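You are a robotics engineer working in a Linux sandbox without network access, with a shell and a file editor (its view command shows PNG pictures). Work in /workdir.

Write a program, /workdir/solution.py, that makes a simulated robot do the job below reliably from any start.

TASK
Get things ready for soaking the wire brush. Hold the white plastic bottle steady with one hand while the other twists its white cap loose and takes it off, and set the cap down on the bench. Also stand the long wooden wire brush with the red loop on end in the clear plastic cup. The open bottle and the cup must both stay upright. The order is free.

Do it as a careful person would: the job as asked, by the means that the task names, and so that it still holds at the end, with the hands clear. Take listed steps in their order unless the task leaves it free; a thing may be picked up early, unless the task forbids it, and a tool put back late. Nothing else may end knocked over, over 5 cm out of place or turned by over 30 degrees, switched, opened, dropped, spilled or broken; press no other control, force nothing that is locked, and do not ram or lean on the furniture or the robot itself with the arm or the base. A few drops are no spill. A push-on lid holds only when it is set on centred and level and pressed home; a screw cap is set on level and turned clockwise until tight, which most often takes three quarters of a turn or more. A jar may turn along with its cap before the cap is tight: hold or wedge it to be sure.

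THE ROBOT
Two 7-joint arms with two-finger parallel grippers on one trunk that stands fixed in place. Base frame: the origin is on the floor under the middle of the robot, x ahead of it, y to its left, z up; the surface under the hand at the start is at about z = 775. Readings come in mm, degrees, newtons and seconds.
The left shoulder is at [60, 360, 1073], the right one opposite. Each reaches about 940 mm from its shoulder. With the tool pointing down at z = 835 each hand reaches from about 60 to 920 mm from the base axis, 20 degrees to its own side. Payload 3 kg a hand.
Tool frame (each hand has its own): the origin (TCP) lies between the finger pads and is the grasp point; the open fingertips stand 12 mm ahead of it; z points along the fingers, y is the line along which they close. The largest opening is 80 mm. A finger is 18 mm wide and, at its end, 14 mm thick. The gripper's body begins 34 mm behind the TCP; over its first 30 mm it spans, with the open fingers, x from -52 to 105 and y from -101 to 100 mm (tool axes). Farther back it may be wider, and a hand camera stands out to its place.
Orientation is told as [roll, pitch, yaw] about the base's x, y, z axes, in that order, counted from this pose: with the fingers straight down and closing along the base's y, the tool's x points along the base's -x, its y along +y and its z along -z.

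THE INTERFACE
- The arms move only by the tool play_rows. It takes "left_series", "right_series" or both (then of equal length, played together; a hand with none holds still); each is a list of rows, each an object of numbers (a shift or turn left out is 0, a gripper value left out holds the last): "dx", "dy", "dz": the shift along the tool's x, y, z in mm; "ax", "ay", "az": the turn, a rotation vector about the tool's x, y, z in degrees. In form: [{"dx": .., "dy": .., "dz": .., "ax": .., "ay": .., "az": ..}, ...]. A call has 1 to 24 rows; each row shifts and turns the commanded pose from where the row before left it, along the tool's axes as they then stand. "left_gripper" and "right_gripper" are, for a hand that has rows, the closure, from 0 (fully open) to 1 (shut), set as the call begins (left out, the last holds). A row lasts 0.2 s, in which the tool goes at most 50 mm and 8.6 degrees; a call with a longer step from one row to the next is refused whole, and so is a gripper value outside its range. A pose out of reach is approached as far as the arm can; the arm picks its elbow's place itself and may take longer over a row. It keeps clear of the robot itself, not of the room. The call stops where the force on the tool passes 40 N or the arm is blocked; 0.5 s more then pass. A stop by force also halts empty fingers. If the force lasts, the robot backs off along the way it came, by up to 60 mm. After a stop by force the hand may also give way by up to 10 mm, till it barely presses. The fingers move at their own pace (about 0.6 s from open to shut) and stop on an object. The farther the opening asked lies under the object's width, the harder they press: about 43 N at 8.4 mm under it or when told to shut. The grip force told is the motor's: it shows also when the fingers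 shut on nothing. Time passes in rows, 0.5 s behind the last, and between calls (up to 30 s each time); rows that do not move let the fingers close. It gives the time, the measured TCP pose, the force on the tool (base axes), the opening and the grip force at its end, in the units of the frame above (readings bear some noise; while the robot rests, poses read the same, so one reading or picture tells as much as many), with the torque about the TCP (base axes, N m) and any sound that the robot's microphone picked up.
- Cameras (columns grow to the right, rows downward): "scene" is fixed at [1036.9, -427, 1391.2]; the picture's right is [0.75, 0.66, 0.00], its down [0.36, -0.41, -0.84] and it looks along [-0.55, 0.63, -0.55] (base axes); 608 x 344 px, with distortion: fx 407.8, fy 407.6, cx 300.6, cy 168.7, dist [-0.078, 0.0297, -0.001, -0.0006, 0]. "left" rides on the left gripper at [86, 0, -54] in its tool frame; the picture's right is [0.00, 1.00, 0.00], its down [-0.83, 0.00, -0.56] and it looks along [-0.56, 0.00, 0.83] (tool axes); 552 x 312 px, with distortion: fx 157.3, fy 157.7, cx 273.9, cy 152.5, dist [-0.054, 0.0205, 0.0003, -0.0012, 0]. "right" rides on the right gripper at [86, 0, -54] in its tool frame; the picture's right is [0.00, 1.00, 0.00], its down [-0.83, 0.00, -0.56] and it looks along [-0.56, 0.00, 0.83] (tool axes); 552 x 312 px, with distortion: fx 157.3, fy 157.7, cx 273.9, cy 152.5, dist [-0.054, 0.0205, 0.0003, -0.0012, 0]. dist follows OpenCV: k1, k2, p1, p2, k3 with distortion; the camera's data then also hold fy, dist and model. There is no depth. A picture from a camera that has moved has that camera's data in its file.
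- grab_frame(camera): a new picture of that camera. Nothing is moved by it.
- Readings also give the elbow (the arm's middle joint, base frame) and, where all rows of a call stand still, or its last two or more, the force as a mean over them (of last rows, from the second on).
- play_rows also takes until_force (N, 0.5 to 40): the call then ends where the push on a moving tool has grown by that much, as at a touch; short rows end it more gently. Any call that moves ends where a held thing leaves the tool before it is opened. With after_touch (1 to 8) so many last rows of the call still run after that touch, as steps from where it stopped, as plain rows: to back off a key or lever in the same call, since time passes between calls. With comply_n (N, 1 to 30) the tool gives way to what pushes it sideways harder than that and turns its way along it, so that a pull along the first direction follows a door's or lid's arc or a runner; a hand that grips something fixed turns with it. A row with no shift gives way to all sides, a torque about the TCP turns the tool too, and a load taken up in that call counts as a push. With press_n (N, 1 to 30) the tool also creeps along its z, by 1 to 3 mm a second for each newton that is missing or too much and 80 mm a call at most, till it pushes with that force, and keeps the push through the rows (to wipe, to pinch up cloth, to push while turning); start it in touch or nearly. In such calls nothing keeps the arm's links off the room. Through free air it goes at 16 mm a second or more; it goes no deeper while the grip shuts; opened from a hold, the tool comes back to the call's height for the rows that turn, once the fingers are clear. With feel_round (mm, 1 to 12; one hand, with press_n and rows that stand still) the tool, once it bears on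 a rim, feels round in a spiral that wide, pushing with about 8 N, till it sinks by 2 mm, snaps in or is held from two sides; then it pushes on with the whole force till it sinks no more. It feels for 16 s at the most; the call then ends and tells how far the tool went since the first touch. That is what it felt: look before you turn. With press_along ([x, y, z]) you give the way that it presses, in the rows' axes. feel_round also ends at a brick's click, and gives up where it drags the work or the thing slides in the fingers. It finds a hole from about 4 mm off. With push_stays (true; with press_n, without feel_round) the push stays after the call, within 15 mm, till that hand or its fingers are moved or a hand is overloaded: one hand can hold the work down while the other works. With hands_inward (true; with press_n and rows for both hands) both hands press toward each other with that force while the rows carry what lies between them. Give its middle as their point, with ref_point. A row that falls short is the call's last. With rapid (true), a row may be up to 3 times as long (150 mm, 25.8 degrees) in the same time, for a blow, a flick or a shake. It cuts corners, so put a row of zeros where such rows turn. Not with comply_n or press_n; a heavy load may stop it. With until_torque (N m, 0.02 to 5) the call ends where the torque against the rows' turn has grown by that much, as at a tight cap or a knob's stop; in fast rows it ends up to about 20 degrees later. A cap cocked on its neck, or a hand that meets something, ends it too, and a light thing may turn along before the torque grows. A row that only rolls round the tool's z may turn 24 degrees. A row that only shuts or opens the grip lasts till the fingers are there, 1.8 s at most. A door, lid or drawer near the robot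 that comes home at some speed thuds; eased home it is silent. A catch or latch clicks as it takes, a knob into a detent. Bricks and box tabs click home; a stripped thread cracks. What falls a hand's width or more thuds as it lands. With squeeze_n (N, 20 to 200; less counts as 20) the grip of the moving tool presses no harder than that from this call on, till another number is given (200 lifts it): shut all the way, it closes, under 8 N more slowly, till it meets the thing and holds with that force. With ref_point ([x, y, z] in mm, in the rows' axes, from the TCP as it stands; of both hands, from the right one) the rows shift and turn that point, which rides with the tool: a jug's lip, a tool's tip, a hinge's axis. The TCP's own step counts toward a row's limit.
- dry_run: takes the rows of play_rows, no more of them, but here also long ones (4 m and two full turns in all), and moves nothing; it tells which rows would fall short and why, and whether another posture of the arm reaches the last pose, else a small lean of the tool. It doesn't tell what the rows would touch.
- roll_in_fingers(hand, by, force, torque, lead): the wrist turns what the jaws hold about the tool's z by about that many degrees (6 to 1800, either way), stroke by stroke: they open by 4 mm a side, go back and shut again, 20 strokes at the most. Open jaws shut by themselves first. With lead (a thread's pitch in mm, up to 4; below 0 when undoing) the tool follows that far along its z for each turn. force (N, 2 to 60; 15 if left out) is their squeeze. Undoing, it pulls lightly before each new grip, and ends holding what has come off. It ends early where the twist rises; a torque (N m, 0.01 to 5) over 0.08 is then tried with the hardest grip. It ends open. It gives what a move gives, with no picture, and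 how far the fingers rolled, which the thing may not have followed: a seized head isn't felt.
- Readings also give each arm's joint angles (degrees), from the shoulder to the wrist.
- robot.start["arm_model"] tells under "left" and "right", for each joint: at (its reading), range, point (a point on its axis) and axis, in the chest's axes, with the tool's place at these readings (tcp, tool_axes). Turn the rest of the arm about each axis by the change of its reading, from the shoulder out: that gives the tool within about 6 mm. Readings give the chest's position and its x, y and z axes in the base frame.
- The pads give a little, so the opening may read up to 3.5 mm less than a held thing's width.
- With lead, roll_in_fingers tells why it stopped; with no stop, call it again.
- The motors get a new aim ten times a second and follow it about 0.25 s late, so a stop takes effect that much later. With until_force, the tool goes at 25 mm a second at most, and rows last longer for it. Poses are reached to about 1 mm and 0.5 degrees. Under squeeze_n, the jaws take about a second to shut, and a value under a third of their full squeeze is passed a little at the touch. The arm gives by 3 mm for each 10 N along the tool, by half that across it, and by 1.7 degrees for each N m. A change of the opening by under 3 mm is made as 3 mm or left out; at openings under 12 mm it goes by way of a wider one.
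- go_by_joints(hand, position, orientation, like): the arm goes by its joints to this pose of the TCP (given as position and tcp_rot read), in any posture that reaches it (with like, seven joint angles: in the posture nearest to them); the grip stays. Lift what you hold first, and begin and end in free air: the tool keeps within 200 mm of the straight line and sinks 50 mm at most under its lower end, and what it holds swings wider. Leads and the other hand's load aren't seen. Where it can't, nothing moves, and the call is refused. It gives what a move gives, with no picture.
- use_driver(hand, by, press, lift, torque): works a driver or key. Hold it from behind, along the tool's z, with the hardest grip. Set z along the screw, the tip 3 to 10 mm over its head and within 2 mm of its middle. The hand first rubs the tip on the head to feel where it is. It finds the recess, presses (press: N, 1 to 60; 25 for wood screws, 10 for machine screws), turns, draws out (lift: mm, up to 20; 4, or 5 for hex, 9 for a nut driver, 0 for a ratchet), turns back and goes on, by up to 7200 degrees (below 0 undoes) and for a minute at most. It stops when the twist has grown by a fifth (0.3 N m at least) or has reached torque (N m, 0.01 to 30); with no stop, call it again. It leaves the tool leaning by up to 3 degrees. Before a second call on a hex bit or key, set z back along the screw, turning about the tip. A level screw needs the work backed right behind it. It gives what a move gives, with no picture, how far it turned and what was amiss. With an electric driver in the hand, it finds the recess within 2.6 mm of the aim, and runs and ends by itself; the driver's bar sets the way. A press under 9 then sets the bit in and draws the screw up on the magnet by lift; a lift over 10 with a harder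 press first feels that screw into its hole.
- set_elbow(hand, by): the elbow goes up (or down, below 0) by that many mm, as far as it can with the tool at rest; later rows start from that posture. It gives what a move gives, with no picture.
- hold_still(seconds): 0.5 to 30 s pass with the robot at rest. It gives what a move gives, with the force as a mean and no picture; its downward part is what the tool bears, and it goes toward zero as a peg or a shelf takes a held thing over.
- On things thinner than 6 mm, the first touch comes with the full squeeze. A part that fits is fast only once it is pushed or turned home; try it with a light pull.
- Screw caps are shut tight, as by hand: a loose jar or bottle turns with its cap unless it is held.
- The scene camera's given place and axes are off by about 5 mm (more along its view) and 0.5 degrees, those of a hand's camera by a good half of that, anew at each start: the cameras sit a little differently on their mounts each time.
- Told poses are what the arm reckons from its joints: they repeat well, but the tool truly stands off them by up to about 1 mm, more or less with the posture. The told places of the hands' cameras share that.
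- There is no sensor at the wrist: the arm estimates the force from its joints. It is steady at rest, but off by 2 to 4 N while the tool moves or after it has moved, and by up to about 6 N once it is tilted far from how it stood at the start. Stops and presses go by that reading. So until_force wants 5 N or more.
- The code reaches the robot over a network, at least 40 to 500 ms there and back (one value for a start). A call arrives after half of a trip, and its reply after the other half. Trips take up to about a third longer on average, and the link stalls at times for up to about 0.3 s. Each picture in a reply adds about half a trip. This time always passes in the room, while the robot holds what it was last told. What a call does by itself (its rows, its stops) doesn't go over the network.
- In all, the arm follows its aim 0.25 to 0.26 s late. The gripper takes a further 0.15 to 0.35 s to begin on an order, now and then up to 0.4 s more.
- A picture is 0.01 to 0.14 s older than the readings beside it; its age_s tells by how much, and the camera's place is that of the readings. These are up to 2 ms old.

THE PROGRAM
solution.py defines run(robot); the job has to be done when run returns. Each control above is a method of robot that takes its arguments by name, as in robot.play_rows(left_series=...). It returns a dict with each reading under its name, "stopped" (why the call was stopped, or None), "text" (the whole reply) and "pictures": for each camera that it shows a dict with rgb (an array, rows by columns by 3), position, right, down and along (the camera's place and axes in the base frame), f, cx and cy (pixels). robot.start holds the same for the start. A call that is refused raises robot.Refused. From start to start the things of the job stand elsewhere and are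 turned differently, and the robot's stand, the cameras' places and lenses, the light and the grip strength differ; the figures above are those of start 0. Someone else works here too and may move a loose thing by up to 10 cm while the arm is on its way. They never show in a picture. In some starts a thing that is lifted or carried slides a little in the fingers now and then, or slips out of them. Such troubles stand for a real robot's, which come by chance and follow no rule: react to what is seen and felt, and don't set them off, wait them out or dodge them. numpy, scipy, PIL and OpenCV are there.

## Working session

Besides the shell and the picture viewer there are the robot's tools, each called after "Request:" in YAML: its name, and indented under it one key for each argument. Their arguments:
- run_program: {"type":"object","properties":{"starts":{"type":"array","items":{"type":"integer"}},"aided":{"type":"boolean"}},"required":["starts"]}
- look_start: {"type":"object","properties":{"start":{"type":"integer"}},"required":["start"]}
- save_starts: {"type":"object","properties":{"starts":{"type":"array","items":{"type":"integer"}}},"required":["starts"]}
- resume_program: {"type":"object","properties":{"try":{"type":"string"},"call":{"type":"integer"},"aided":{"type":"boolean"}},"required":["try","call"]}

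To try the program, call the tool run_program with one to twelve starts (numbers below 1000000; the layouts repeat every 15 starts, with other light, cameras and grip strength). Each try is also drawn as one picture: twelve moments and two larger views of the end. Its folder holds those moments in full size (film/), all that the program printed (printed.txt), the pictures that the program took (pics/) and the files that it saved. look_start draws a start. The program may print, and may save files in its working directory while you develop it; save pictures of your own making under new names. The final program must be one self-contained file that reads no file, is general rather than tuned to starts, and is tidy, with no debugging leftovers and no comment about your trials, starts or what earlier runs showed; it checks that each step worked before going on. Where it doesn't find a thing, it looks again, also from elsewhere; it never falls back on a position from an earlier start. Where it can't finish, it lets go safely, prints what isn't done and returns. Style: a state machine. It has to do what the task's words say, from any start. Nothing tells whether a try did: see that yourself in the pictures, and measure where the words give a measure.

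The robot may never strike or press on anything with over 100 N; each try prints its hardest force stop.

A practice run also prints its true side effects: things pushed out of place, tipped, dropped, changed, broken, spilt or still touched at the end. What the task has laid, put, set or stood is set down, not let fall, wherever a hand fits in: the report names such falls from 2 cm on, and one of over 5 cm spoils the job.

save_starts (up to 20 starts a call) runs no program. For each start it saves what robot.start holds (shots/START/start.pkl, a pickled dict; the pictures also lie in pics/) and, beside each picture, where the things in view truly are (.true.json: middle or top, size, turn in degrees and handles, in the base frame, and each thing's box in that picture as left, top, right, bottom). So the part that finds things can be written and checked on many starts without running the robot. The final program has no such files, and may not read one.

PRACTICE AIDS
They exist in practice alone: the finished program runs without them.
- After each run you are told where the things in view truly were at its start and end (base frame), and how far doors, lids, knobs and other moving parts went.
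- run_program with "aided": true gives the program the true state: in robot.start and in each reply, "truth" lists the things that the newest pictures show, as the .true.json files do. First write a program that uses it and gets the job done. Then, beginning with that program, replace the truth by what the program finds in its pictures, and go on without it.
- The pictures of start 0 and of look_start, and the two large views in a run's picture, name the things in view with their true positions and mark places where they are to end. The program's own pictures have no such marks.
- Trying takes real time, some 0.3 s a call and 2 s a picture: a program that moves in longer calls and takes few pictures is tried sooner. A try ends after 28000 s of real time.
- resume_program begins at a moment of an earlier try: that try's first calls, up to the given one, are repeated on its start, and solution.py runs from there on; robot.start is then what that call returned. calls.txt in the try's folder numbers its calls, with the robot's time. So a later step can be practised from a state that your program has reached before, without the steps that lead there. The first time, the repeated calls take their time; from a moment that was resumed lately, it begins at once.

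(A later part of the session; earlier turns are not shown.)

```bash
cd /workdir && cat src/10_geometry.py src/20_view.py src/30_round.py
```

```text
"""Open the white bottle with two hands and stand the wire brush in the clear cup.

Units are mm, degrees and newtons; places are in the robot's base frame.
"""
import itertools
from collections import Counter, namedtuple
from enum import Enum, auto

import cv2
import numpy as np
from scipy import ndimage
from scipy.interpolate import CubicSpline
from scipy.spatial import cKDTree
from scipy.spatial.transform import Rotation

BENCH = 775.0
BENCH_MIDDLE, BENCH_SPAN = np.array([660.0, 0.0, BENCH]), 400  # the square that is searched
UP = np.array([0.0, 0.0, 1.0])
DOWN = np.diag([-1.0, 1.0, -1.0])  # tool axes with the fingers straight down
TRUNK_RADIUS = 40.0
SIDE = {"left": 1, "right": -1}


# ---------------------------------------------------------------- geometry

Pose = namedtuple("Pose", "p R")
IDENTITY = Pose(np.zeros(3), np.eye(3))


def turn(axis, degrees):
    """Rotation matrices about a unit vector, or about "x", "y" or "z"."""
    if isinstance(axis, str):
        axis = np.eye(3)["xyz".index(axis)]
    return Rotation.from_rotvec(np.radians(np.asarray(degrees, float))[..., None] * axis).as_matrix()


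def angle_between(Ra, Rb):
    return np.degrees(Rotation.from_matrix(Ra.T @ Rb).magnitude())


def place(pose, points):
    return np.asarray(points, float) @ pose.R.T + pose.p


def compose(a, b):
    return Pose(place(a, b.p), a.R @ b.R)


def inverse(pose):
    return Pose(-pose.R.T @ pose.p, pose.R.T)


def shifted(pose, by):
    return Pose(pose.p + by, pose.R)


def raised(pose, by):
    return shifted(pose, by * UP)


def at_height(xy, z):
    return np.array([xy[0], xy[1], z], float)


def heading(degrees):
    return turn("z", degrees)[..., 0]


def distance(a, b):
    return float(np.linalg.norm(np.asarray(a)[:2] - np.asarray(b)[:2]))


def ring(radius, z, count=48):
    return radius * heading(np.linspace(0, 360, count, endpoint=False)) + z * UP


def box_points(low, high, step):
    """Points on the faces of a box."""
    axes = [np.linspace(a, b, max(2, int(np.ceil((b - a) / step)) + 1)) for a, b in zip(low, high)]
    grid = np.stack(np.meshgrid(*axes, indexing="ij"), -1).reshape(-1, 3)
    return grid[(np.isclose(grid, low) | np.isclose(grid, high)).any(1)]


# ---------------------------------------------------------------- pictures

def blur(image, sigma):
    return cv2.GaussianBlur(image, (0, 0), sigma)


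def ramp(value, low, high):
    return np.clip((value - low) / (high - low), 0, 1).astype(np.float32)


def sample(image, uv):
    """Bilinear values of an image at any array of pixel places."""
    flat = np.asarray(uv, np.float32).reshape(-1, 2)
    count = len(flat)
    flat = np.pad(flat, ((0, -count % 1024), (0, 0))).reshape(-1, 1024, 2)
    values = cv2.remap(image, flat, None, cv2.INTER_LINEAR, borderMode=cv2.BORDER_CONSTANT)
    return values.reshape(-1, *image.shape[2:])[:count].reshape(uv.shape[:-1] + image.shape[2:])


def convex_mask(shape, corners):
    """A mask of the convex hull of these (column, row) places."""
    mask = np.zeros(shape, np.uint8)
    if len(corners):
        hull = cv2.convexHull(np.round(np.clip(corners, -1e4, 1e4) * 8).astype(np.int32))
        cv2.fillConvexPoly(mask, hull, 1, shift=3)
    return mask > 0


class View:
    """A hand camera's picture, its place and the colour cues drawn from it."""

    def __init__(self, picture, tool, gap, mount_error):
        self.tool, self.gap = tool, gap
        self.origin = picture["position"] + tool.R @ mount_error
        self.axes = Rotation.from_matrix([picture[k] for k in ("right", "down", "along")]).as_matrix()
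        self.focal = np.array([picture["f"], picture.get("fy", picture["f"])])
        self.centre = np.array([picture["cx"], picture["cy"]])
        self.dist = np.array(picture.get("dist", np.zeros(5)), float)
        self.log_rgb = np.log(blur(np.asarray(picture["rgb"], np.float32), 0.6) + 12)
        self.light = self.log_rgb.mean(2)
        self.open = np.ones(self.light.shape, np.float32)
        self._mask_hand()
        self.open[:2] = self.open[-2:] = self.open[:, :2] = self.open[:, -2:] = 0
        self._read_colours()

    def _mask_hand(self):
        half = self.gap / 2
        parts = [((-20, -95, -60), (21, 95, -33))]
        for s in (1, -1):
            parts += [((-10, s * half, -7), (10, s * (half + 15), 13)),
                      ((-11, s * (half + 8), -34), (11, s * (half + 28), -5))]
        for a, b in parts:
            uv = self.project(place(self.tool, box_points(np.minimum(a, b), np.maximum(a, b), 12)))
            self.open[convex_mask(self.open.shape, uv)] = 0

    def hide(self, spheres):
        """Leave out what these spheres (x, y, z, radius) cover; those of no radius outline one body."""
        balls, body = spheres[spheres[:, 3] > 0], spheres[spheres[:, 3] == 0, :3]
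        round_shape = np.vstack([ring(1, 0, 8), ring(0.7, 0.7, 6), ring(0.7, -0.7, 6), UP, -UP])
        for points in [ball[:3] + (ball[3] + 5) * round_shape for ball in balls] + [body]:
            ahead = (points - self.origin) @ self.axes[2] > 20
            self.open[convex_mask(self.open.shape, self.project(points[ahead]))] = 0

    def _read_colours(self):
        """Cues are judged against the wood in the same picture, which cancels the light."""
        r, g, b = self.log_rgb.transpose(2, 0, 1)
        warmth, rosy = r - b, r - g
        wood = (warmth > 0.3) & (warmth < 1.1) & (rosy > 0.15 * warmth) & (rosy < 0.55 * warmth)
        wood &= (self.open > 0) & (self.light > np.percentile(self.light, 50))
        wood_warmth = np.percentile(warmth[wood], 65) if wood.sum() > 500 else 0.6
        wood_light = np.median(self.light[wood]) if wood.sum() > 500 else 5.1
        self.warmth = warmth / wood_warmth
        self.shade = self.light - wood_light
        tint = 3 * (g - 0.55 * r - 0.45 * b)
        self.pallor = 1 - np.sqrt(self.warmth ** 2 + tint ** 2 + np.minimum(self.shade + 0.1, 0) ** 2)
        self.pallor = np.maximum(self.pallor, -0.2).astype(np.float32)
        self.white = ramp(self.pallor, 0.5, 0.75)
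        self.dark = ramp(self.shade, -0.5, -0.8)
        self.red = ramp(rosy - np.maximum(0.3 * (g - b), b - g), 0.2, 0.6)
        self.yellow = ramp(g - b - 1.5 * np.abs(rosy), 0.3, 0.7)
        self.wood = (ramp(self.warmth, 0.5, 0.65) * ramp(self.shade, -0.8, -0.6)
                     * (1 - self.red) * (1 - self.yellow))

    def detail(self, points):
        """Pixels to the mm at these points."""
        return self.focal[0] / np.maximum(np.linalg.norm(points - self.origin, axis=-1), 50)

    def project(self, points):
        q = (np.asarray(points, float) - self.origin) @ self.axes.T
        x, y = (np.clip(q[..., i] / np.maximum(q[..., 2], 1.0), -4, 4) for i in (0, 1))
        k1, k2, p1, p2, k3 = self.dist
        r2 = x * x + y * y
        gain = 1 + r2 * (k1 + r2 * (k2 + r2 * k3))
        u = x * gain + 2 * p1 * x * y + p2 * (r2 + 2 * x * x)
        v = y * gain + p1 * (r2 + 2 * y * y) + 2 * p2 * x * y
        return np.stack([u, v], -1) * self.focal + self.centre

    def covered_by(self, blocks):
        """A mask of the pixels that show any of these blocks."""
        mask = np.zeros(self.open.shape, bool)
        for block in blocks:
            mask |= convex_mask(mask.shape, self.project(block.corners()))
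        return mask

    def read(self, cue, points):
        """A cue at these points, and whether the camera has them in its picture."""
        uv = self.project(points)
        return sample(getattr(self, cue), uv), sample(self.open, uv) > 0.99


# edges on the face of a finger that its camera sees: from and to (out from the pad's face, along the tool's z)
FINGER_EDGES = (((0, 8.3), (8, 8.3)), ((0, -6.1), (7, -6.1)), ((8.75, 7.5), (8.75, -5.5)), ((13.9, 7.5), (13.9, -5)),
                ((15.3, -6.7), (26, -22.4)), ((26.1, -23), (26.1, -31)))


def find_mount_error(views):
    """How far a hand camera sits off its told place, from where the edges of its own fingers show."""
    def sharpness(errors):
        total = 0
        for view, s, edge in itertools.product(views, (1, -1), FINGER_EDGES):
            line = np.c_[np.full(12, 9.6), np.linspace(*edge, 12) + [view.gap / 2, 0]] * [1, s, 1]
            uv = view.project(place(view.tool, line - errors[:, None]))
            across = (uv[:, -1:] - uv[:, :1])[..., ::-1] * [1, -1]
            across /= np.linalg.norm(across, axis=-1, keepdims=True)
            total = total + np.sqrt(np.abs(sample(view.light, uv + across) - sample(view.light, uv - across))).sum(1)
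        return total

    best = np.zeros(3)
    for span, count in ((10.5, 29), (1.0, 11), (0.25, 11)):
        errors = best + np.array(list(itertools.product(np.linspace(-span, span, count), repeat=3)))
        best = errors[sharpness(errors).argmax()]
    return best


def mean_cue(views, cue, points):
    """A cue at these points, averaged over the views that show them; near views count more."""
    total = weights = 0
    for view in views:
        values, seen = view.read(cue, points)
        weight = seen * view.detail(points) ** 2
        total, weights = total + weight * values, weights + weight
    return (total / (weights + 0.01)).astype(np.float32)

# ---------------------------------------------------------------- finding round things

# parts: convex profiles as (radius, height over the foot); contrast: its pallor against the bench;
# enough: the outline score from which it counts as found
Round = namedtuple("Round", "name parts contrast enough")
BOTTLE_BODY = [(37.5, 1), (37.5, 97), (14, 137)]
BOTTLE = Round("bottle", [BOTTLE_BODY, [(17, 145), (17, 161)]], 0.5, 0.33)
OPEN_BOTTLE = Round("bottle", [BOTTLE_BODY, [(14, 143), (14, 158)]], 0.5, 0.33)
CUP = Round("cup", [[(29, 1), (39, 110)]], 0.2, 0.36)
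CAP = Round("cap", [[(17, 1), (17, 16)]], 0.5, 0.52)
CANISTER_LID = Round("canister", [[(22.5, 42), (22.5, 52)]], 0.5, 0.22)
FAINT = 0.68  # the share of that score that bears out a thing at a known place


def outline(view, feet, profile, per_leg):
    """Closed pixel outlines of a convex round body that stands on each of these feet."""
    radius, height = np.array(profile, float).T
    away = view.origin - feet
    reach = np.hypot(away[:, :1], away[:, 1:2]) + 1e-6
    over = away[:, 2:] - height
    slope = -np.diff(radius) / np.diff(height)
    graze = np.arccos(np.clip((radius[:-1] - slope * over[:, :-1]) / reach, -1, 1))
    corners = np.hstack([np.pi * (over[:, :1] < 0), graze, np.pi * (over[:, -1:] > 0)])
    nodes = np.arange(2 * len(radius))
    steps = np.linspace(0, nodes[-1], nodes[-1] * per_leg + 1)
    blend = np.maximum(1 - np.abs(np.r_[steps[:0:-1], steps] - nodes[:, None]), 0)
    angle = np.repeat(corners, 2, 1)[:, 1:-1] @ blend * np.r_[-np.ones(len(steps) - 1), np.ones(len(steps))]
    angle += np.arctan2(away[:, 1:2], away[:, :1])
    r, z = np.repeat(radius, 2) @ blend, np.repeat(height, 2) @ blend
    return view.project(feet[:, None] + np.stack([r * np.cos(angle), r * np.sin(angle), z + 0 * angle], -1))


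def outline_score(views, thing, feet, spread, per_leg):
    """How well the thing's outline parts pale from less pale, about 0 to 1, at each foot."""
    found = seen = 0
    for view in views:
        gap = np.maximum(spread * view.detail(feet + 60 * UP), 1.3)
        uv = np.concatenate([np.stack([o[:, :-1], o[:, 1:]]) for o in
                             (outline(view, feet, part, per_leg) for part in thing.parts)], 2)
        middle, edge = uv.mean(0), uv[1] - uv[0]
        length = np.linalg.norm(edge, axis=-1) + 1e-6
        outward = edge[..., ::-1] * [-1, 1] * (gap[:, None] / length)[..., None]
        step = sample(view.pallor, middle - outward) - sample(view.pallor, middle + outward)
        weight = length / length.sum(1, keepdims=True) * (sample(view.open, middle + outward) > 0.99)
        found = found + (weight * np.tanh(step / thing.contrast)).sum(1)
        seen = seen + weight.sum(1)
    return found / (seen + 0.3)


def square_grid(centre, span, step):
    steps = np.arange(-span, span + step / 2, step)
    return centre + np.array([(x, y, 0) for x in steps for y in steps])


def refine_round(views, thing, foot):
    for span, step, spread in ((10, 2.5, 3.5), (3, 0.75, 0), (1, 0.25, 0)):
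        feet = square_grid(foot, span, step)
        scores = outline_score(views, thing, feet, spread, 14)
        foot = feet[scores.argmax()]
    return foot, scores.max()


def peaks(points, scores, count, apart):
    """Indices of the best points that keep a distance from each other."""
    scores, picked = scores.copy(), []
    while len(picked) < count and np.isfinite(scores).any():
        picked.append(scores.argmax())
        scores[np.linalg.norm(points - points[picked[-1]], axis=1) < apart] = -np.inf
    return picked


def best_round(views, thing, feet):
    """The foot point near any of these at which a round thing shows best, and its score."""
    scores = outline_score(views, thing, feet, 7, 6) if len(feet) else np.zeros(0)
    fits = (refine_round(views, thing, feet[i]) for i in peaks(feet, scores, 4, 25))
    return max(fits, key=lambda fit: fit[1], default=(None, 0))


def find_round(views, thing, feet, last_seen=None):
    """The foot point of a round thing that stands near any of these, or None; where it last was, a faint one counts."""
    foot, score = best_round(views, thing, feet)
    if score > thing.enough:
        return foot
    return last_seen if last_seen is not None and score_near(views, thing, last_seen) > FAINT * thing.enough else None


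def score_near(views, thing, foot, within=5):
    return outline_score(views, thing, square_grid(foot, within, 1), 0, 14).max()


def shows_round(views, thing, foot, within=5):
    """Whether any view bears out that the thing stands at this foot."""
    return any(score_near([view], thing, foot, within) > FAINT * thing.enough for view in views)
```

```bash
cd /workdir && cat src/40_brush.py src/50_room.py
```

```text
# ---------------------------------------------------------------- finding the brush

# The brush's own frame: x runs from its middle to the bristle end, z is up as it lies.
BRUSH_TIP = np.array([104.0, -5.0, 7.0])
STICK_END = np.array([104.0, 1.0, 7.0])
KNOT = np.array([-24.6, 12.1, 15.0])
LABEL = np.array([4.0, 3.4, 13.0])
LOOP = CubicSpline(np.arange(11), [
    (-30.7, 8.8, 15.8), (-45.9, 2.8, 15.8), (-62, 1.5, 15.3), (-74.8, 1.3, 14.2), (-83.3, 1.3, 13.8),
    (-90.2, -2.6, 11.8), (-91, -11.2, 7.5), (-80, -16.6, 4.5), (-64.1, -15.4, 7.3), (-49, -7.9, 14),
    (-29.8, 6.3, 14.9)])
BRUSH_SHAPE = np.vstack([box_points((-104, -6, 1), (104, 8, 13), 16), box_points((45, -21, 1), (95, -6, 13), 25),
                         LOOP(np.arange(11)), KNOT + ring(6, 3, 4)])


def brush_marks():
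    """For each colour cue, points on the brush that show it (weight over 0) or don't."""
    t = np.linspace(0, 10, 41)
    cord, beside = LOOP(t), np.cross(LOOP(t, 1), UP)
    beside *= 6 / np.linalg.norm(beside, axis=1, keepdims=True)
    red = np.vstack([cord, KNOT + ring(3.5, 0, 8)])
    bare = np.vstack([cord + beside, cord - beside, KNOT + ring(10, 0, 12)])
    bare = bare[cKDTree(red[:, :2]).query(bare[:, :2])[0] > 5.5]
    yellow = LABEL + [(x, y, 0) for x in (-7, -3.5, 0, 3.5, 7) for y in (-3.5, 0, 3.5)]
    border = LABEL + np.array([(x, y, 0) for x in (-7, 0, 7) for y in (-8, 8)]
                              + [(x, y, 0) for x in (-12, 12) for y in (-3.5, 0, 3.5)])

    def weighted(inside, outside, share):
        return np.vstack([inside, outside]), share * np.r_[np.full(len(inside), 1 / len(inside)),
                                                           np.full(len(outside), -0.7 / len(outside))]

    return {"red": weighted(red, bare, 0.65), "yellow": weighted(yellow, border, 0.35)}


BRUSH_MARKS = brush_marks()


def brush_scores(views, poses, softness):
    """How well the views show the red loop and the yellow label of a brush at each of these poses."""
    found = seen = 0
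    for view, (cue, (points, weights)) in itertools.product(views, BRUSH_MARKS.items()):
        uv = view.project(points @ poses.R.transpose(0, 2, 1) + poses.p[:, None])
        detail = view.detail(poses.R[0] @ KNOT + poses.p[0])
        picture = blur(getattr(view, cue) * view.open, max(softness * detail, 0.4))
        found = found + detail ** 2 * sample(picture, uv) @ weights
        seen = seen + detail ** 2 * (0.1 + sample(view.open, uv)) @ np.maximum(weights, 0)
    return found / seen


def fit_brush(views, guess, pivot, scatter):
    """The brush pose near a guess that the views bear out best, and its score.

    scatter is how far it may be off, as shifts along and turns about its axes through pivot.
    """
    random = np.random.default_rng(0)
    scatter = np.array(scatter, float)
    mean, shape = np.zeros(6), np.eye(6)
    for softness in (3, 3, 2, 2, 1.5, 1, 0.5, 0.5, 0, 0, 0, 0):
        tries = mean + np.vstack([np.zeros(6), random.normal(size=(900, 6))]) @ shape.T
        R = guess.R @ Rotation.from_rotvec(tries[:, 3:] * scatter[3:], degrees=True).as_matrix()
        p = place(guess, pivot + tries[:, :3] * scatter[:3]) - R @ pivot
        scores = brush_scores(views, Pose(p, R), softness)
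        order = np.argsort(0.004 * scores.max() * (tries ** 2).sum(1) - scores)[:50]
        mean = tries[order].mean(0)
        shape = np.linalg.cholesky(0.7 * np.cov(tries[order].T) + 0.3 * shape @ shape.T)
    return Pose(p[order[0]], R[order[0]]), scores[order[0]]


def find_brush(views, room):
    """The best pose of the brush lying on the bench, and its score."""
    step, pivot = 3.0, np.array([-40.0, 0, 13])
    cells = square_grid(BENCH_MIDDLE + pivot[2] * UP, BENCH_SPAN + 60, step)
    size = int(round(np.sqrt(len(cells))))
    plans = {cue: blur(mean_cue(views, cue, cells).reshape(size, size), 0.7) for cue in BRUSH_MARKS}
    yaws = np.arange(0, 360, 6)
    scores = np.zeros((len(yaws), size, size), np.float32)
    for (i, yaw), (cue, (points, weights)) in itertools.product(enumerate(yaws), BRUSH_MARKS.items()):
        pattern = np.zeros((45, 45), np.float32)
        spots = np.round((points - pivot) @ turn("z", yaw).T / step).astype(int) + 22
        np.add.at(pattern, (spots[:, 0], spots[:, 1]), weights)
        scores[i] += cv2.filter2D(plans[cue], -1, pattern, borderType=cv2.BORDER_CONSTANT)
    best_yaw = yaws[scores.argmax(0).ravel()]
    lying_low = np.all([room.top(cells + along * heading(best_yaw)) < BENCH + 50 for along in (-40, 40, 110)], 0)
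    fits = []
    for i in peaks(cells, scores.max(0).ravel() * lying_low, 3, 30):
        R = turn("z", best_yaw[i])
        fits.append(fit_brush(views, Pose(cells[i] - R @ pivot, R), pivot, (4, 4, 0, 0, 0, 5)))
    return max(fits, key=lambda fit: fit[1])


def find_brush_in(views, cup):
    """The best pose of the brush standing on its bristle end in the cup, against the rim, and its score."""
    angles = np.array(list(itertools.product(range(0, 360, 10), (9, 13, 17, 21, 25), range(0, 360, 30))))
    lean_to, lean, spin = angles.T
    R = turn("z", lean_to) @ turn("y", 90 + lean) @ turn("x", spin)
    tips = cup + 3 * UP + (30 - 107 * np.tan(np.radians(lean)))[:, None] * heading(lean_to)
    p = tips - R @ STICK_END
    best = peaks(R @ KNOT + p, brush_scores(views, Pose(p, R), 4), 3, 15)
    return max((fit_brush(views, Pose(p[i], R[i]), KNOT, (3, 3, 3, 12, 3, 3)) for i in best), key=lambda fit: fit[1])

# ---------------------------------------------------------------- what stands in the way

class Block(namedtuple("Block", "pose half rounding top")):
    """An upright solid on the bench: a rectangle of these half sides with rounded corners."""

    def corners(self):
        way = heading(np.arange(7.5, 360, 15))
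        rim = place(self.pose, np.sign(way) * (np.r_[self.half, 0] - self.rounding) + self.rounding * way)
        return np.vstack([rim * [1, 1, 0] + z * UP for z in (BENCH, self.top)])

    def gap(self, points):
        """How far these points are from it in the plan."""
        out = np.abs((points - self.pose.p) @ self.pose.R)[..., :2] - self.half + self.rounding
        return np.maximum(np.linalg.norm(np.maximum(out, 0), axis=-1) - self.rounding, 0)


def cylinder(foot, radius, top):
    return Block(Pose(at_height(foot, 0), np.eye(3)), np.array([radius, radius]), radius, top)


class Room:
    """A map of what stands on the bench, apart from the things of the job."""

    CELL = 5.0
    CORNER = np.array([150.0, -650.0, BENCH])
    SHAPE = (200, 260, 50)
    SPOOL_TOP, CANISTER_TOP, LID_TOP = 841.0, 827.0, 917.0
    # blocks round the middle of the dryer's lid (x from, x to, half width, top): its looks, and what to keep out of
    DRYER_LOOKS = ((-115, 119, 108, 917), (-119, 138, 119, 835), (110, 160, 119, 821), (140, 174, 119, 802),
                   (110, 160, 44, 890))
    DRYER_BULK = ((-129, 130, 126, 917), (110, 183, 127, 841), (110, 164, 48, 895))

    def __init__(self, views):
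        self.views = views
        index = np.stack(np.meshgrid(*map(np.arange, self.SHAPE[:2]), [0], indexing="ij"), -1)[:, :, 0]
        self.cells = self.CORNER + self.CELL * index
        wood = ndimage.binary_opening(mean_cue(views, "wood", self.cells) > 0.5, np.ones((8, 8)))
        self.bench = convex_mask(self.SHAPE[:2], np.argwhere(wood)[:, ::-1])
        self.blocks = self._dryer() + self._spools()
        self.height = self._heights(self.blocks)
        self.open_bench = (self.bench & (self.height == BENCH)).astype(np.float32)
        self.field = self.free = None

    def finish(self, things):
        """Add the small clutter; things are the blocks that the job's own things take up."""
        self.blocks += self._canisters(things)
        clutter = self._carve(self.blocks + things)
        self.height = np.maximum(self._heights(self.blocks), clutter)
        levels = BENCH + self.CELL * np.arange(self.SHAPE[2], dtype=np.float32)
        solid = clutter[..., None] > levels + 0.5
        self.field = ndimage.distance_transform_edt(~solid).astype(np.float32) * self.CELL - self.CELL / 2
        for block in self.blocks:
            gap = block.gap(self.cells).astype(np.float32)[..., None]
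            self.field = np.minimum(self.field, np.hypot(gap, np.maximum(levels - block.top, 0)))
        for view in self.views:
            view.bare = np.maximum(view.wood, ndimage.binary_dilation(view.covered_by(things), iterations=2))
        bare = ndimage.binary_closing(mean_cue(self.views, "bare", self.cells) > 0.4, np.ones((3, 3)))
        self.free = ndimage.distance_transform_edt(bare & self.bench & (self.height == BENCH)) * self.CELL

    def free_feet(self, centre=BENCH_MIDDLE, span=BENCH_SPAN, beside=None):
        """Places round a centre, on the bench and outside the dryer and the spools, where a thing may stand."""
        feet = square_grid(at_height(centre, BENCH), span, 8)
        feet = feet[self._look_up(self.open_bench, feet) > 0.5]
        return feet if beside is None else feet[np.linalg.norm(feet - beside, axis=1) > 52]

    def top(self, points):
        return self._look_up(self.height, points)

    def bare_round(self, points):
        """How far the bench is bare round these points."""
        return self._look_up(self.free, points)

    def clearance(self, points):
        return self._look_up(self.field, points)

    def _look_up(self, table, points):
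        index = np.moveaxis((points - self.CORNER) / self.CELL, -1, 0)[:table.ndim]
        return ndimage.map_coordinates(table, index, order=1, mode="nearest")

    def _heights(self, blocks):
        height = np.full(self.SHAPE[:2], BENCH)
        for block in blocks:
            height = np.maximum(height, (block.gap(self.cells) == 0) * block.top)
        return height

    def _level(self, z):
        return self.cells + (z - BENCH) * UP

    def _in_all(self, cue, z, wanted=True):
        """Cells of a level where no view speaks against the cue, or against its absence."""
        values, seen = np.array([view.read(cue, self._level(z)) for view in self.views]).transpose(1, 0, 2, 3)
        return (((values > 0.5) == wanted) | (seen == 0)).all(0) & (seen.sum(0) > 0)

    @staticmethod
    def _blocks_at(sizes, rounding, x, y, yaw):
        R = turn("z", yaw)
        return [Block(Pose(R[:, 0] * (low + high) / 2 + [x, y, 0], R), np.array([(high - low) / 2, half]),
                      rounding, top) for low, high, half, top in sizes]

    def _dryer(self):
        """The dryer is found by its big dark lid, and then fitted by its outline against the wood."""
        lid = (self._in_all("wood", self.LID_TOP, wanted=False) & self.bench).astype(np.float32)
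        offsets = np.moveaxis(np.mgrid[-42:43, -42:43], 0, -1) * self.CELL
        fits = []
        for yaw in np.arange(-44, 45, 2):
            reach = np.abs(offsets @ turn("z", yaw)[:2, :2]).max(-1)
            inside, outside = reach < 116, (reach > 116) & (reach < 140)
            scores = cv2.filter2D(lid, -1, inside / inside.sum() - 0.5 * outside / outside.sum())
            fits.append((scores.max(), yaw, scores.argmax()))
        score, yaw, cell = max(fits)
        if score < 0.5:
            return []
        warm = [ramp(view.warmth, 0.2, 0.8) for view in self.views]
        edges = [(blur(cue, 4) - cue) * cv2.erode(view.open, np.ones((11, 11))) for view, cue in zip(self.views, warm)]

        def fit(where):
            blocks = self._blocks_at(self.DRYER_LOOKS, 14, *where)
            return sum(edge[view.covered_by(blocks)].sum() for view, edge in zip(self.views, edges))

        best = np.r_[self.cells.reshape(-1, 3)[cell, :2], yaw]
        for step, way in itertools.product((4, 2, 1), np.diag([1, 1, 0.4])):
            best = max((best + k * step * way for k in range(-3, 4)), key=fit)
        return self._blocks_at(self.DRYER_BULK, 3, *best)

    def _discs(self, inner, outer, radius, apart):
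        """Places of the discs of this radius where one cue lies inside another."""
        reach = np.hypot(*np.mgrid[-12:13, -12:13]) * self.CELL
        disc, rim = reach < radius - 4, (reach > radius + 6) & (reach < radius + 18)
        inside, outside = (cv2.filter2D(cue, -1, k / k.sum()) for cue, k in ((inner, disc), (outer, rim)))
        scores = np.where(self.bench & (inside > 0.6) & (outside > 0.6), inside + outside, -np.inf)
        points = self.cells.reshape(-1, 3)
        return points[peaks(points, scores.ravel(), 16, apart)]

    def _spools(self):
        hub, card = (mean_cue(self.views, cue, self._level(self.SPOOL_TOP)) for cue in ("dark", "wood"))
        return [cylinder(foot, 101, self.SPOOL_TOP) for foot in self._discs(hub, card, 27, 175)]

    def _canisters(self, things):
        white = self._in_all("white", self.CANISTER_TOP).astype(np.float32)
        fits = [refine_round(self.views, CANISTER_LID, foot) for foot in self._discs(white, 1 - white, 22, 42)
                if all(block.gap(foot) > 12 for block in self.blocks + things)]
        return [cylinder(foot, 23, self.CANISTER_TOP) for foot, score in fits if score > CANISTER_LID.enough]

    def _carve(self, blocks):
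        """Heights of whatever hides the wood from every camera and is none of these blocks."""
        unknown = [view.open * ~ndimage.binary_dilation(view.covered_by(blocks), iterations=3) for view in self.views]
        height = np.full(self.SHAPE[:2], BENCH)
        standing = ndimage.binary_erosion(self.bench, iterations=3)
        for z in np.arange(BENCH + 4, 855, 8):
            witnesses = sum(sample(mask, view.project(self._level(z))) for view, mask in zip(self.views, unknown))
            standing &= self._in_all("wood", z, wanted=False) & (witnesses > 1.5)
            height[standing] = z + 4
        return ndimage.grey_dilation(ndimage.grey_opening(height, 2), 3)


class Scene:
    """The room and where the things of the job are; a thing that is nowhere on the bench is None.

    brush is the pose of the lying brush and brush_in_cup that of the standing one; bottle_home is
    where the bottle stood before the robot moved it.
    """

    BOTTLE_LEEWAY = 40.0

    def __init__(self, room, bottle=None, cup=None, brush=None, cap=None, brush_in_cup=None, bottle_home=None):
        self.room, self.bottle, self.cup, self.brush, self.cap = room, bottle, cup, brush, cap
        self.brush_in_cup, self.bottle_home = brush_in_cup, bottle_home

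    def changed(self, **places):
        return Scene(**{**vars(self), **places})

    def differs_from(self, other):
        """Whether a thing that both scenes hold is clearly elsewhere."""
        mine, theirs = ([scene.bottle, scene.cup, scene.brush and scene.brush.p] for scene in (self, other))
        return any(a is not None and b is not None and distance(a, b) > 15 for a, b in zip(mine, theirs))

    def bottle_astray(self):
        return self.bottle is not None and distance(self.bottle, self.bottle_home) > self.BOTTLE_LEEWAY

    def _posts(self):
        """Upright cylinders: name, foot, radius, bottom, top."""
        posts = [("bottle", self.bottle, *size) for size in ((38, BENCH, 885), (28, 885, 905), (18, 905, 937))]
        posts += [("cup", self.cup, *size) for size in ((34, BENCH, 820), (40, 820, 886))]
        posts += [("cap", self.cap, 18, BENCH, 792)]
        for spot in place(self.brush_in_cup, [(x, -2, 9) for x in (-25, -55, -85)]) if self.brush_in_cup else ():
            posts += [("cup", spot, 27, spot[2] - 20, spot[2] + 25)]
        return [post for post in posts if post[1] is not None]

    def blocks(self):
        brush = [] if self.brush is None else [Block(shifted(self.brush, -5 * self.brush.R[:, 1]),
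                                                     np.array([105, 17]), 8, BENCH + 21)]
        return brush + [cylinder(foot, radius, top) for _, foot, radius, _, top in self._posts()]

    def clearance(self, points, skip=()):
        """How far these points are from everything but the bench top and the things named in skip."""
        gaps = [self.room.clearance(points), np.hypot(points[..., 0], points[..., 1]) - TRUNK_RADIUS]
        for name, foot, radius, bottom, top in self._posts():
            if name not in skip:
                out = np.linalg.norm((points - foot)[..., :2], axis=-1) - radius
                gaps.append(np.hypot(np.maximum(out, 0), points[..., 2] - np.clip(points[..., 2], bottom, top)))
        if self.brush is not None and "brush" not in skip:
            local = (points - self.brush.p) @ self.brush.R
            gaps.append(np.linalg.norm(np.maximum(np.abs(local - [0, 0, 10]) - [104, 20, 11], 0), axis=-1))
        return np.minimum.reduce(gaps)
```

```bash
cd /workdir && cat src/60_arm.py && sed -n 1,230p src/65_plan.py
```

```text
# ---------------------------------------------------------------- the arms' shape and reach

HAND_CAMERA = np.array([86.0, 0.0, -54.0])


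def as_spheres(points):
    return np.c_[points, np.zeros(len(points))]


def hand_body():
    """Spheres (x, y, z, radius) that cover the hand without its fingers, in its tool frame."""
    boxes = [((-21, -101, -40), (21, 101, -34)), ((-31, -101, -100), (31, 101, -55)),
             ((-52, -17, -80), (-31, 17, -42)), ((76, -13, -80), (106, 13, -48))]
    lumps = [(0, 0, -135, 50), (0, 0, -175, 48), (0, -66, -122, 33), (0, 66, -122, 33), (55, 0, -82, 12)]
    return np.vstack([as_spheres(box_points(low, high, 22)) for low, high in boxes] + [lumps])


HAND_BODY = hand_body()


def hand_fingers(gap):
    finger = np.vstack([box_points((-9, gap / 2, -6), (9, gap / 2 + 14, 12), 20),
                        box_points((-10, gap / 2 + 8, -34), (10, gap / 2 + 26, -15), 20)])
    return as_spheres(np.vstack([finger, finger * [1, -1, 1]]))


class Arm:
    """Kinematics of one arm, for many postures at once."""

    WRIST_BACK, WRIST_OFFSET, FULL_STRETCH = 207.0, 88.0, 712.0
    # distances from the wrist toward the elbow, and toward the side on which the forearm bulges
    FOREARM = ((340, 0), (270, 0), (205, 12), (140, 55), (70, 78), (0, 85), (0, 35), (0, -15))
    RADII = np.array([85, 70, 72, 66, 64, 50, 48, 53, 52, 54, 52, 52, 52])

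    def __init__(self, start, side):
        model = start["arm_model"][side]
        chest = Pose(np.array(start["chest position"], float), np.array(start["chest axes"], float).T)
        self.side = side
        self.zero = np.array(model["at"])
        self.low, self.high = np.array(model["range"]).T
        self.points = place(chest, model["point"])
        self.axes = np.array(model["axis"]) @ chest.R.T
        self.axes /= np.linalg.norm(self.axes, axis=1, keepdims=True)
        self.tool = compose(chest, Pose(model["tcp"], Rotation.from_matrix(model["tool_axes"]).as_matrix().T))
        self.seeds = np.array([(swing, 20, twist, 110, roll, 60, spin) for swing, twist in ((20, 0), (80, -50))
                               for roll in (-110, 0, 110) for spin in (-150, -45, 60)], float)

    def forward(self, q):
        """Tool poses, and a point on each joint's axis and that axis."""
        R, shift = np.tile(np.eye(3), (len(q), 1, 1)), np.zeros((len(q), 3))
        points, axes = np.empty((2, len(q), 7, 3))
        for j in range(7):
            points[:, j], axes[:, j] = R @ self.points[j] + shift, R @ self.axes[j]
            R = R @ turn(self.axes[j], q[:, j] - self.zero[j])
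            shift = points[:, j] - R @ self.points[j]
        return Pose(R @ self.tool.p + shift, R @ self.tool.R), points, axes

    def solve(self, goal, q, steps):
        """Postures near q that reach the goals, kept off the joints' ends, and whether they do."""
        for left in range(steps, -1, -1):
            tool, points, axes = self.forward(q)
            miss = np.hstack([(goal.p - tool.p) / 300,
                              Rotation.from_matrix(goal.R @ tool.R.transpose(0, 2, 1)).as_rotvec()])
            if left == 0:
                return q, np.linalg.norm(miss, axis=1) < 0.008
            Jt = np.concatenate([np.cross(axes, tool.p[:, None] - points) / 300, axes], 2)
            J = Jt.transpose(0, 2, 1)
            ease = (np.maximum(self.low + 35 - q, 0) - np.maximum(q - self.high + 35, 0)) * 0.005 * (left > 3)
            change = ease + (Jt @ np.linalg.solve(J @ Jt + 1e-3 * np.eye(6),
                                                  miss[..., None] - J @ ease[..., None]))[..., 0]
            change *= np.minimum(1, 0.35 / (np.abs(change).max(1, keepdims=True) + 1e-9))
            q = np.clip(q + np.degrees(change), self.low, self.high)

    def leeway(self, q):
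        return np.minimum(q - self.low, self.high - q).min(-1)

    def links(self, q):
        """Middles of the spheres (RADII) that cover the arm from the elbow to the wrist."""
        tool, points, axes = self.forward(q)
        elbow, wrist = points[:, 3], points[:, 4]
        inward, bulge = SIDE[self.side] * axes[:, 4], -SIDE[self.side] * axes[:, 5]
        fore = [wrist + back * inward + out * bulge for back, out in self.FOREARM]
        near, far = (tool.p - (self.WRIST_BACK + back) * tool.R[:, :, 2] for back in (0, 42))
        return np.stack([elbow, points[:, 2], *fore, (wrist + near) / 2 - 5 * bulge, near, far], 1)

    def spheres(self, q, gap):
        """Spheres (x, y, z, radius) that cover the arm and its hand in one posture."""
        q, shape = np.atleast_2d(q), np.vstack([HAND_BODY, hand_fingers(gap)])
        tool = self.forward(q)[0]
        hand = np.c_[shape[:, :3] @ tool.R[0].T + tool.p[0], shape[:, 3]]
        return np.vstack([np.c_[self.links(q)[0], self.RADII], hand])

    def slack(self, pose):
        """How much of the arm's length is to spare at a tool pose."""
        x, y, z = ((self.points[0] - pose.p) @ pose.R).T
        return self.FULL_STRETCH - np.hypot(np.hypot(x, y) - self.WRIST_OFFSET, z + self.WRIST_BACK)

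    def gate(self, pose, height):
        """The pose at a height over this one, drawn in toward the robot until it is well in reach."""
        gate = Pose(at_height(pose.p, max(height, pose.p[2])), pose.R)
        for _ in range(30):
            if self.slack(gate) > 45:
                break
            gate = shifted(gate, [-15, 0, 0])
        return gate

# ---------------------------------------------------------------- planning

HIGH, HIGH_WITH_BRUSH = 1100.0, 1180.0  # heights from which a hand may swing round freely
OVER_ALL_THINGS, LIFT = 950.0, 185.0  # LIFT takes a thing from the bench to that height
HOLD_HEIGHT, HOLD_TILT, HOLD_SHORT = 868.0, 20.0, 8.0
CAP_GRIP_HEIGHT, CAP_BELOW_TCP, CAP_LIFT = 934.0, 14.0, 35.0
STROKE = 70.0
CAP_OPENING, BRUSH_OPENING, PASS_OPENING = 48.0, 42.0, 56.0
BRUSH_LEAN = 14.0
# places along the brush where the fingers close square
BUTT, LOOP_GRIP, BARE_STICK, HEAD = -103.0, -68.5, (14, 3, -8, 30), (60, 72, 84)

# lead holds the poses by which the hand gets to the first of the others; without any it swings there
Route = namedtuple("Route", "arm opening poses postures merit lead", defaults=[()])


def between(a, b, share):
    swing = Rotation.from_matrix(a.R.T @ b.R).as_rotvec()
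    return Pose(a.p + share * (b.p - a.p), a.R @ Rotation.from_rotvec(share * swing).as_matrix())


def stacked(poses):
    return Pose(np.array([pose.p for pose in poses]), np.array([pose.R for pose in poses]))


def sphere_gaps(middles, radii, others):
    """For each row of spheres, the least gap to the other spheres."""
    gaps = np.full(middles.shape[:-1], np.inf)
    for radius in np.unique(others[:, 3]):
        tree = cKDTree(others[others[:, 3] == radius, :3])
        gaps = np.minimum(gaps, tree.query(middles, distance_upper_bound=radius + 130)[0] - radius)
    return (gaps - radii).min(-1)


def room_round(scene, middles, radii, skip, other, lowest=BENCH + 8):
    """For each row of spheres, the least gap to the things and to the other arm; -1 if they get too low."""
    gaps = (scene.clearance(middles, skip) - radii).min(-1)
    if other is not None:
        gaps = np.minimum(gaps, sphere_gaps(middles, radii, other))
    return np.where((middles[..., 2] - radii).min(-1) > lowest, gaps, -1)


def room_for_hand(scene, tools, gap, skip=(), other=None):
    bulk, tips = (part[:, :3] @ tools.R.transpose(0, 2, 1) + tools.p[:, None]
                  for part in (HAND_BODY, hand_fingers(gap)))
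    return np.minimum(room_round(scene, bulk, HAND_BODY[:, 3], skip, other),
                      room_round(scene, tips, 0, {*skip, "brush"}, other, lowest=0))


def find_routes(scene, arms, paths, gap, skip=(), least=5.0, height=HIGH, posture=None, other=None, limit=240):
    """Yield routes along these (merit, poses) paths that are free and in reach, the better ones first.

    A route begins at a gate at the given height, or else from a given posture. The fingers may
    touch the bench and the brush, and the hand the things named in skip; other holds the spheres
    of the other arm.
    """
    def follow(arm, chosen):
        ways = [poses if posture is not None else [arm.gate(poses[0], height), *poses] for _, poses in chosen]
        seeds = arm.seeds if posture is None else np.atleast_2d(posture)
        q, good, steps = np.tile(seeds, (len(ways), 1)), np.arange(len(ways) * len(seeds)), 40
        room, leeway, postures = np.full(len(q), 30.0), np.full(len(q), 30.0), []
        for leg, share in [(0, 0)] + list(itertools.product(range(len(ways[0]) - 1), (0.25, 0.5, 0.75, 1))):
            tools = stacked([between(way[leg], way[leg + 1], share) for way in ways])
            which = good // len(seeds)
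            q[good], reached = arm.solve(Pose(tools.p[which], tools.R[which]), q[good], steps)
            room[good] = np.minimum.reduce([room[good], room_for_hand(scene, tools, gap, skip, other)[which],
                                            room_round(scene, arm.links(q[good]), arm.RADII, skip, other)])
            leeway[good] = np.minimum(leeway[good], arm.leeway(q[good]))
            good, steps = good[reached & (room[good] > least) & (leeway[good] > least_leeway)], 8
            if not len(good):
                return []
            if share in (0, 1):
                postures.append(q.copy())
        elbow = arm.links(q[good])[:, 0, 2]
        merits = room[good] + 0.6 * leeway[good] + np.minimum(elbow - 1250, 0) / 15
        best = {i // len(seeds): (i, merit) for merit, i in sorted(zip(merits, good))}
        return [Route(arm, gap, ways[k], [at[i] for at in postures], merit + chosen[k][0])
                for k, (i, merit) in best.items()]

    if not paths:
        return
    least_leeway = np.clip(0.6 * least, 5, 9)
    room = room_for_hand(scene, stacked([poses[-1] for _, poses in paths]), gap, skip, other)
    order = np.argsort([-merit - min(gap, 30) for (merit, _), gap in zip(paths, room)])
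    queues = [[paths[i] for i in order if room[i] > least and all(arm.slack(pose) > 8 for pose in paths[i][1])][:limit]
              for arm in arms]
    for first in range(0, limit, 24):
        routes = [route for arm, queue in zip(arms, queues) if queue[first:]
                  for route in follow(arm, queue[first:first + 24])]
        yield from sorted(routes, key=lambda route: -route.merit)[:6]


def pointing_down(yaw):
    return turn("z", yaw) @ DOWN


def yaw_of(pose):
    """The heading of a tool whose fingers close level."""
    return np.degrees(np.arctan2(-pose.R[0, 1], pose.R[1, 1]))


def watch_routes(scene, arm, start, posture, target, shapes):
    """Routes to poses from which the camera sees a target while the other arm takes these shapes in turn."""
    paths = []
    for spot, height, yaw in itertools.product(square_grid(target, 320, 80), (1090, 1200), range(-90, 91, 45)):
        pose = Pose(at_height(spot, height), pointing_down(yaw))
        camera = place(pose, HAND_CAMERA)
        back, aside, below = (target - camera) @ pose.R * [-1, 1, 1]
        if 0.1 * below < back < 0.85 * below and abs(aside) < below and arm.slack(pose) > 20:
            paths.append((-0.15 * np.linalg.norm(target - camera) - 0.1 * abs(yaw), [start, pose], camera))
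    sight = np.linspace([camera for _, _, camera in paths], target, 14, axis=1)[:, :-2]
    first, later = (np.minimum(sphere_gaps(sight, 0, np.vstack(part)), 70) for part in (shapes[:2], shapes[1:]))
    first = np.minimum(first, 60 + scene.clearance(sight).min(1))
    paths = [(merit + (a + b) / 2, poses) for (merit, poses, _), a, b in zip(paths, first, later) if a > 10]
    return find_routes(scene, [arm], paths, 80, least=25, posture=posture, other=np.vstack(shapes))


# ---------------------------------------------------------------- planning for the bottle

def hold_path(bottle, yaw):
    """Poses that bring the fingers round the bottle's body from the side, the camera underneath."""
    ahead = heading(yaw)
    hold = Pose(at_height(bottle, HOLD_HEIGHT) - HOLD_SHORT * ahead, turn("z", yaw) @ turn("y", HOLD_TILT - 90) @ DOWN)
    return [shifted(hold, up * UP - back * ahead) for up, back in ((55, 80), (0, 30), (0, 0))]


def twist_path(bottle, yaw):
    """Poses over the cap and at the beginning and end of a stroke round it."""
    cap = at_height(bottle, CAP_GRIP_HEIGHT)
    begin, end = (Pose(cap, pointing_down(yaw + way * STROKE / 2)) for way in (-1, 1))
    return [raised(begin, 45), begin, end]


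def cap_routes(scene, arm, start, posture, least=12):
    """Routes that carry the cap from a pose in the air to a bare spot, off the bottle's way home and the brush."""
    scene = scene.changed(cap=None)
    spots = square_grid(BENCH_MIDDLE, BENCH_SPAN, 20)
    bare = np.minimum(scene.room.bare_round(spots), scene.clearance(spots + 10 * UP))
    for foot in () if scene.bottle is None else np.linspace(scene.bottle, scene.bottle_home, 8):
        bare = np.minimum(bare, np.linalg.norm(spots - foot, axis=1) - 40)
    merits = 0.4 * np.minimum(bare, 60) - 0.1 * np.linalg.norm(spots - at_height(start.p, BENCH), axis=1)
    if scene.brush is not None:
        merits += 0.25 * np.minimum(cKDTree(place(scene.brush, BRUSH_SHAPE)).query(spots)[0], 200)
    paths = []
    for i, swing in itertools.product(np.flatnonzero(bare > 34), range(-150, 151, 15)):
        down = Pose(spots[i] + CAP_BELOW_TCP * UP, turn("z", swing) @ start.R)
        paths.append((merits[i] - 0.03 * abs(swing), [start, Pose(at_height(down.p, start.p[2]), down.R), down]))
    return find_routes(scene, [arm], paths, CAP_OPENING, (), least, posture=posture, limit=720)


def cap_taking_routes(scene, arms):
    """Routes that take the cap up from the bench."""
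    takes = [Pose(scene.cap + (CAP_BELOW_TCP + 1) * UP, pointing_down(yaw)) for yaw in range(-180, 180, 15)]
    return find_routes(scene, arms, [(0, [raised(take, LIFT), take]) for take in takes], PASS_OPENING, {"cap"}, 8)


def twist_routes(scene, arms, hold):
    """Routes on which the other hand twists the cap."""
    paths = [(0, twist_path(scene.bottle, yaw_of(hold.poses[-1]) + flip)) for flip in (0, 180)]
    return find_routes(scene, [arm for arm in arms if arm is not hold.arm], paths, CAP_OPENING, {"bottle"}, least=0,
                       other=np.vstack([hold.arm.spheres(posture, 76) for posture in hold.postures[1:]]))


def hold_routes(scene, arms, least):
    """Routes for holding the bottle that leave the other hand room to twist its cap."""
    paths = [(0, hold_path(scene.bottle, yaw)) for yaw in range(-110, 111, 5)]
    holds = itertools.islice(find_routes(scene, arms, paths, 80, {"bottle"}, least), 8)
    return (hold for hold in holds if any(twist_routes(scene, arms, hold)))


def exit_routes(scene, arm, start, posture, other):
    """Routes that bring a hand up into free air past the other arm."""
    gates = [Pose(at_height(spot, HIGH), start.R) for spot in square_grid(start.p, 240, 60)]
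    paths = [(-0.03 * distance(gate.p, start.p), [start, gate]) for gate in gates]
    return find_routes(scene, [arm], paths, 80, least=0, posture=posture, other=other)


def bottle_routes(scene, arms, to, tilts=(0,), least=8):
    """Routes that take the bottle by its top and carry it just over the bench."""
    line = np.linspace(scene.bottle, to, 12) + 12 * UP
    gaps = scene.clearance(line, {"bottle"})
    if scene.room.bare_round(line[-1:])[0] < 44 or gaps[-1] < 44 or gaps.min() < min(gaps[0] - 1, 44):
        return iter(())
    paths = []
    for yaw, tilt in itertools.product(range(-180, 180, 15), tilts):
        R = pointing_down(yaw) @ turn("y", tilt)
        take, put = (Pose(at_height(foot, CAP_GRIP_HEIGHT - 1), R) for foot in (scene.bottle, to))
        paths.append((-0.03 * abs(yaw) - 0.3 * abs(tilt), [raised(take, 70), take, put, raised(put, 70)]))
    return find_routes(scene, arms, paths, CAP_OPENING, {"bottle"}, least)


def room_making_routes(scene, arms, routes_in):
    """Yield routes that carry the bottle to where routes_in(scene, arms, least) finds a way on, the nearest first."""
    for radius, count, least in ((33, 12, 18), (33, 24, 14), (65, 14, 18), (100, 18, 18), (145, 24, 16), (200, 24, 14)):
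        found = []
        for foot in scene.bottle_home + ring(radius, 0, count):
            for route in itertools.islice(bottle_routes(scene, arms, foot), 1):
                for next_route in itertools.islice(routes_in(scene.changed(bottle=foot), arms, least), 1):
                    found.append(route._replace(merit=next_route.merit))
        yield from sorted(found, key=lambda route: -route.merit)


def homing_routes(scene, arms):
    """Yield routes that carry the bottle back to where it stood, or else near it."""
    feet = scene.bottle_home + np.vstack([np.zeros(3), ring(15, 0, 8), ring(30, 0, 12)])
    for least, foot in itertools.product((14, 8, 3), feet):
        yield from bottle_routes(scene, arms, foot, (0, -15, 15, -30, 30), least)


# ---------------------------------------------------------------- planning for the brush

def stick_point(along):
    """The middle of what the fingers close on at a place along the brush."""
    return np.array([along, np.interp(along, (-100, -85, -64, -30, 35, 50), (0.5, -4.5, -4.5, 3, 3, -7)), 8.0])


def by_loop_end(grip):
    """Whether the fingers are at the loop end of the brush; grip is the brush's pose in the tool frame."""
    return inverse(grip).p[0] < -45


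def grasp_at(along, tilt, flip=0, skew=0, roll=0):
    """The tool pose, in the brush's frame, that takes it across its stick.

    The fingers lean toward the bristles by tilt; without flip the camera is on that side.
    """
    return Pose(stick_point(along), turn("z", skew) @ turn("x", roll) @ turn("y", -tilt) @ pointing_down(180 + flip))
```

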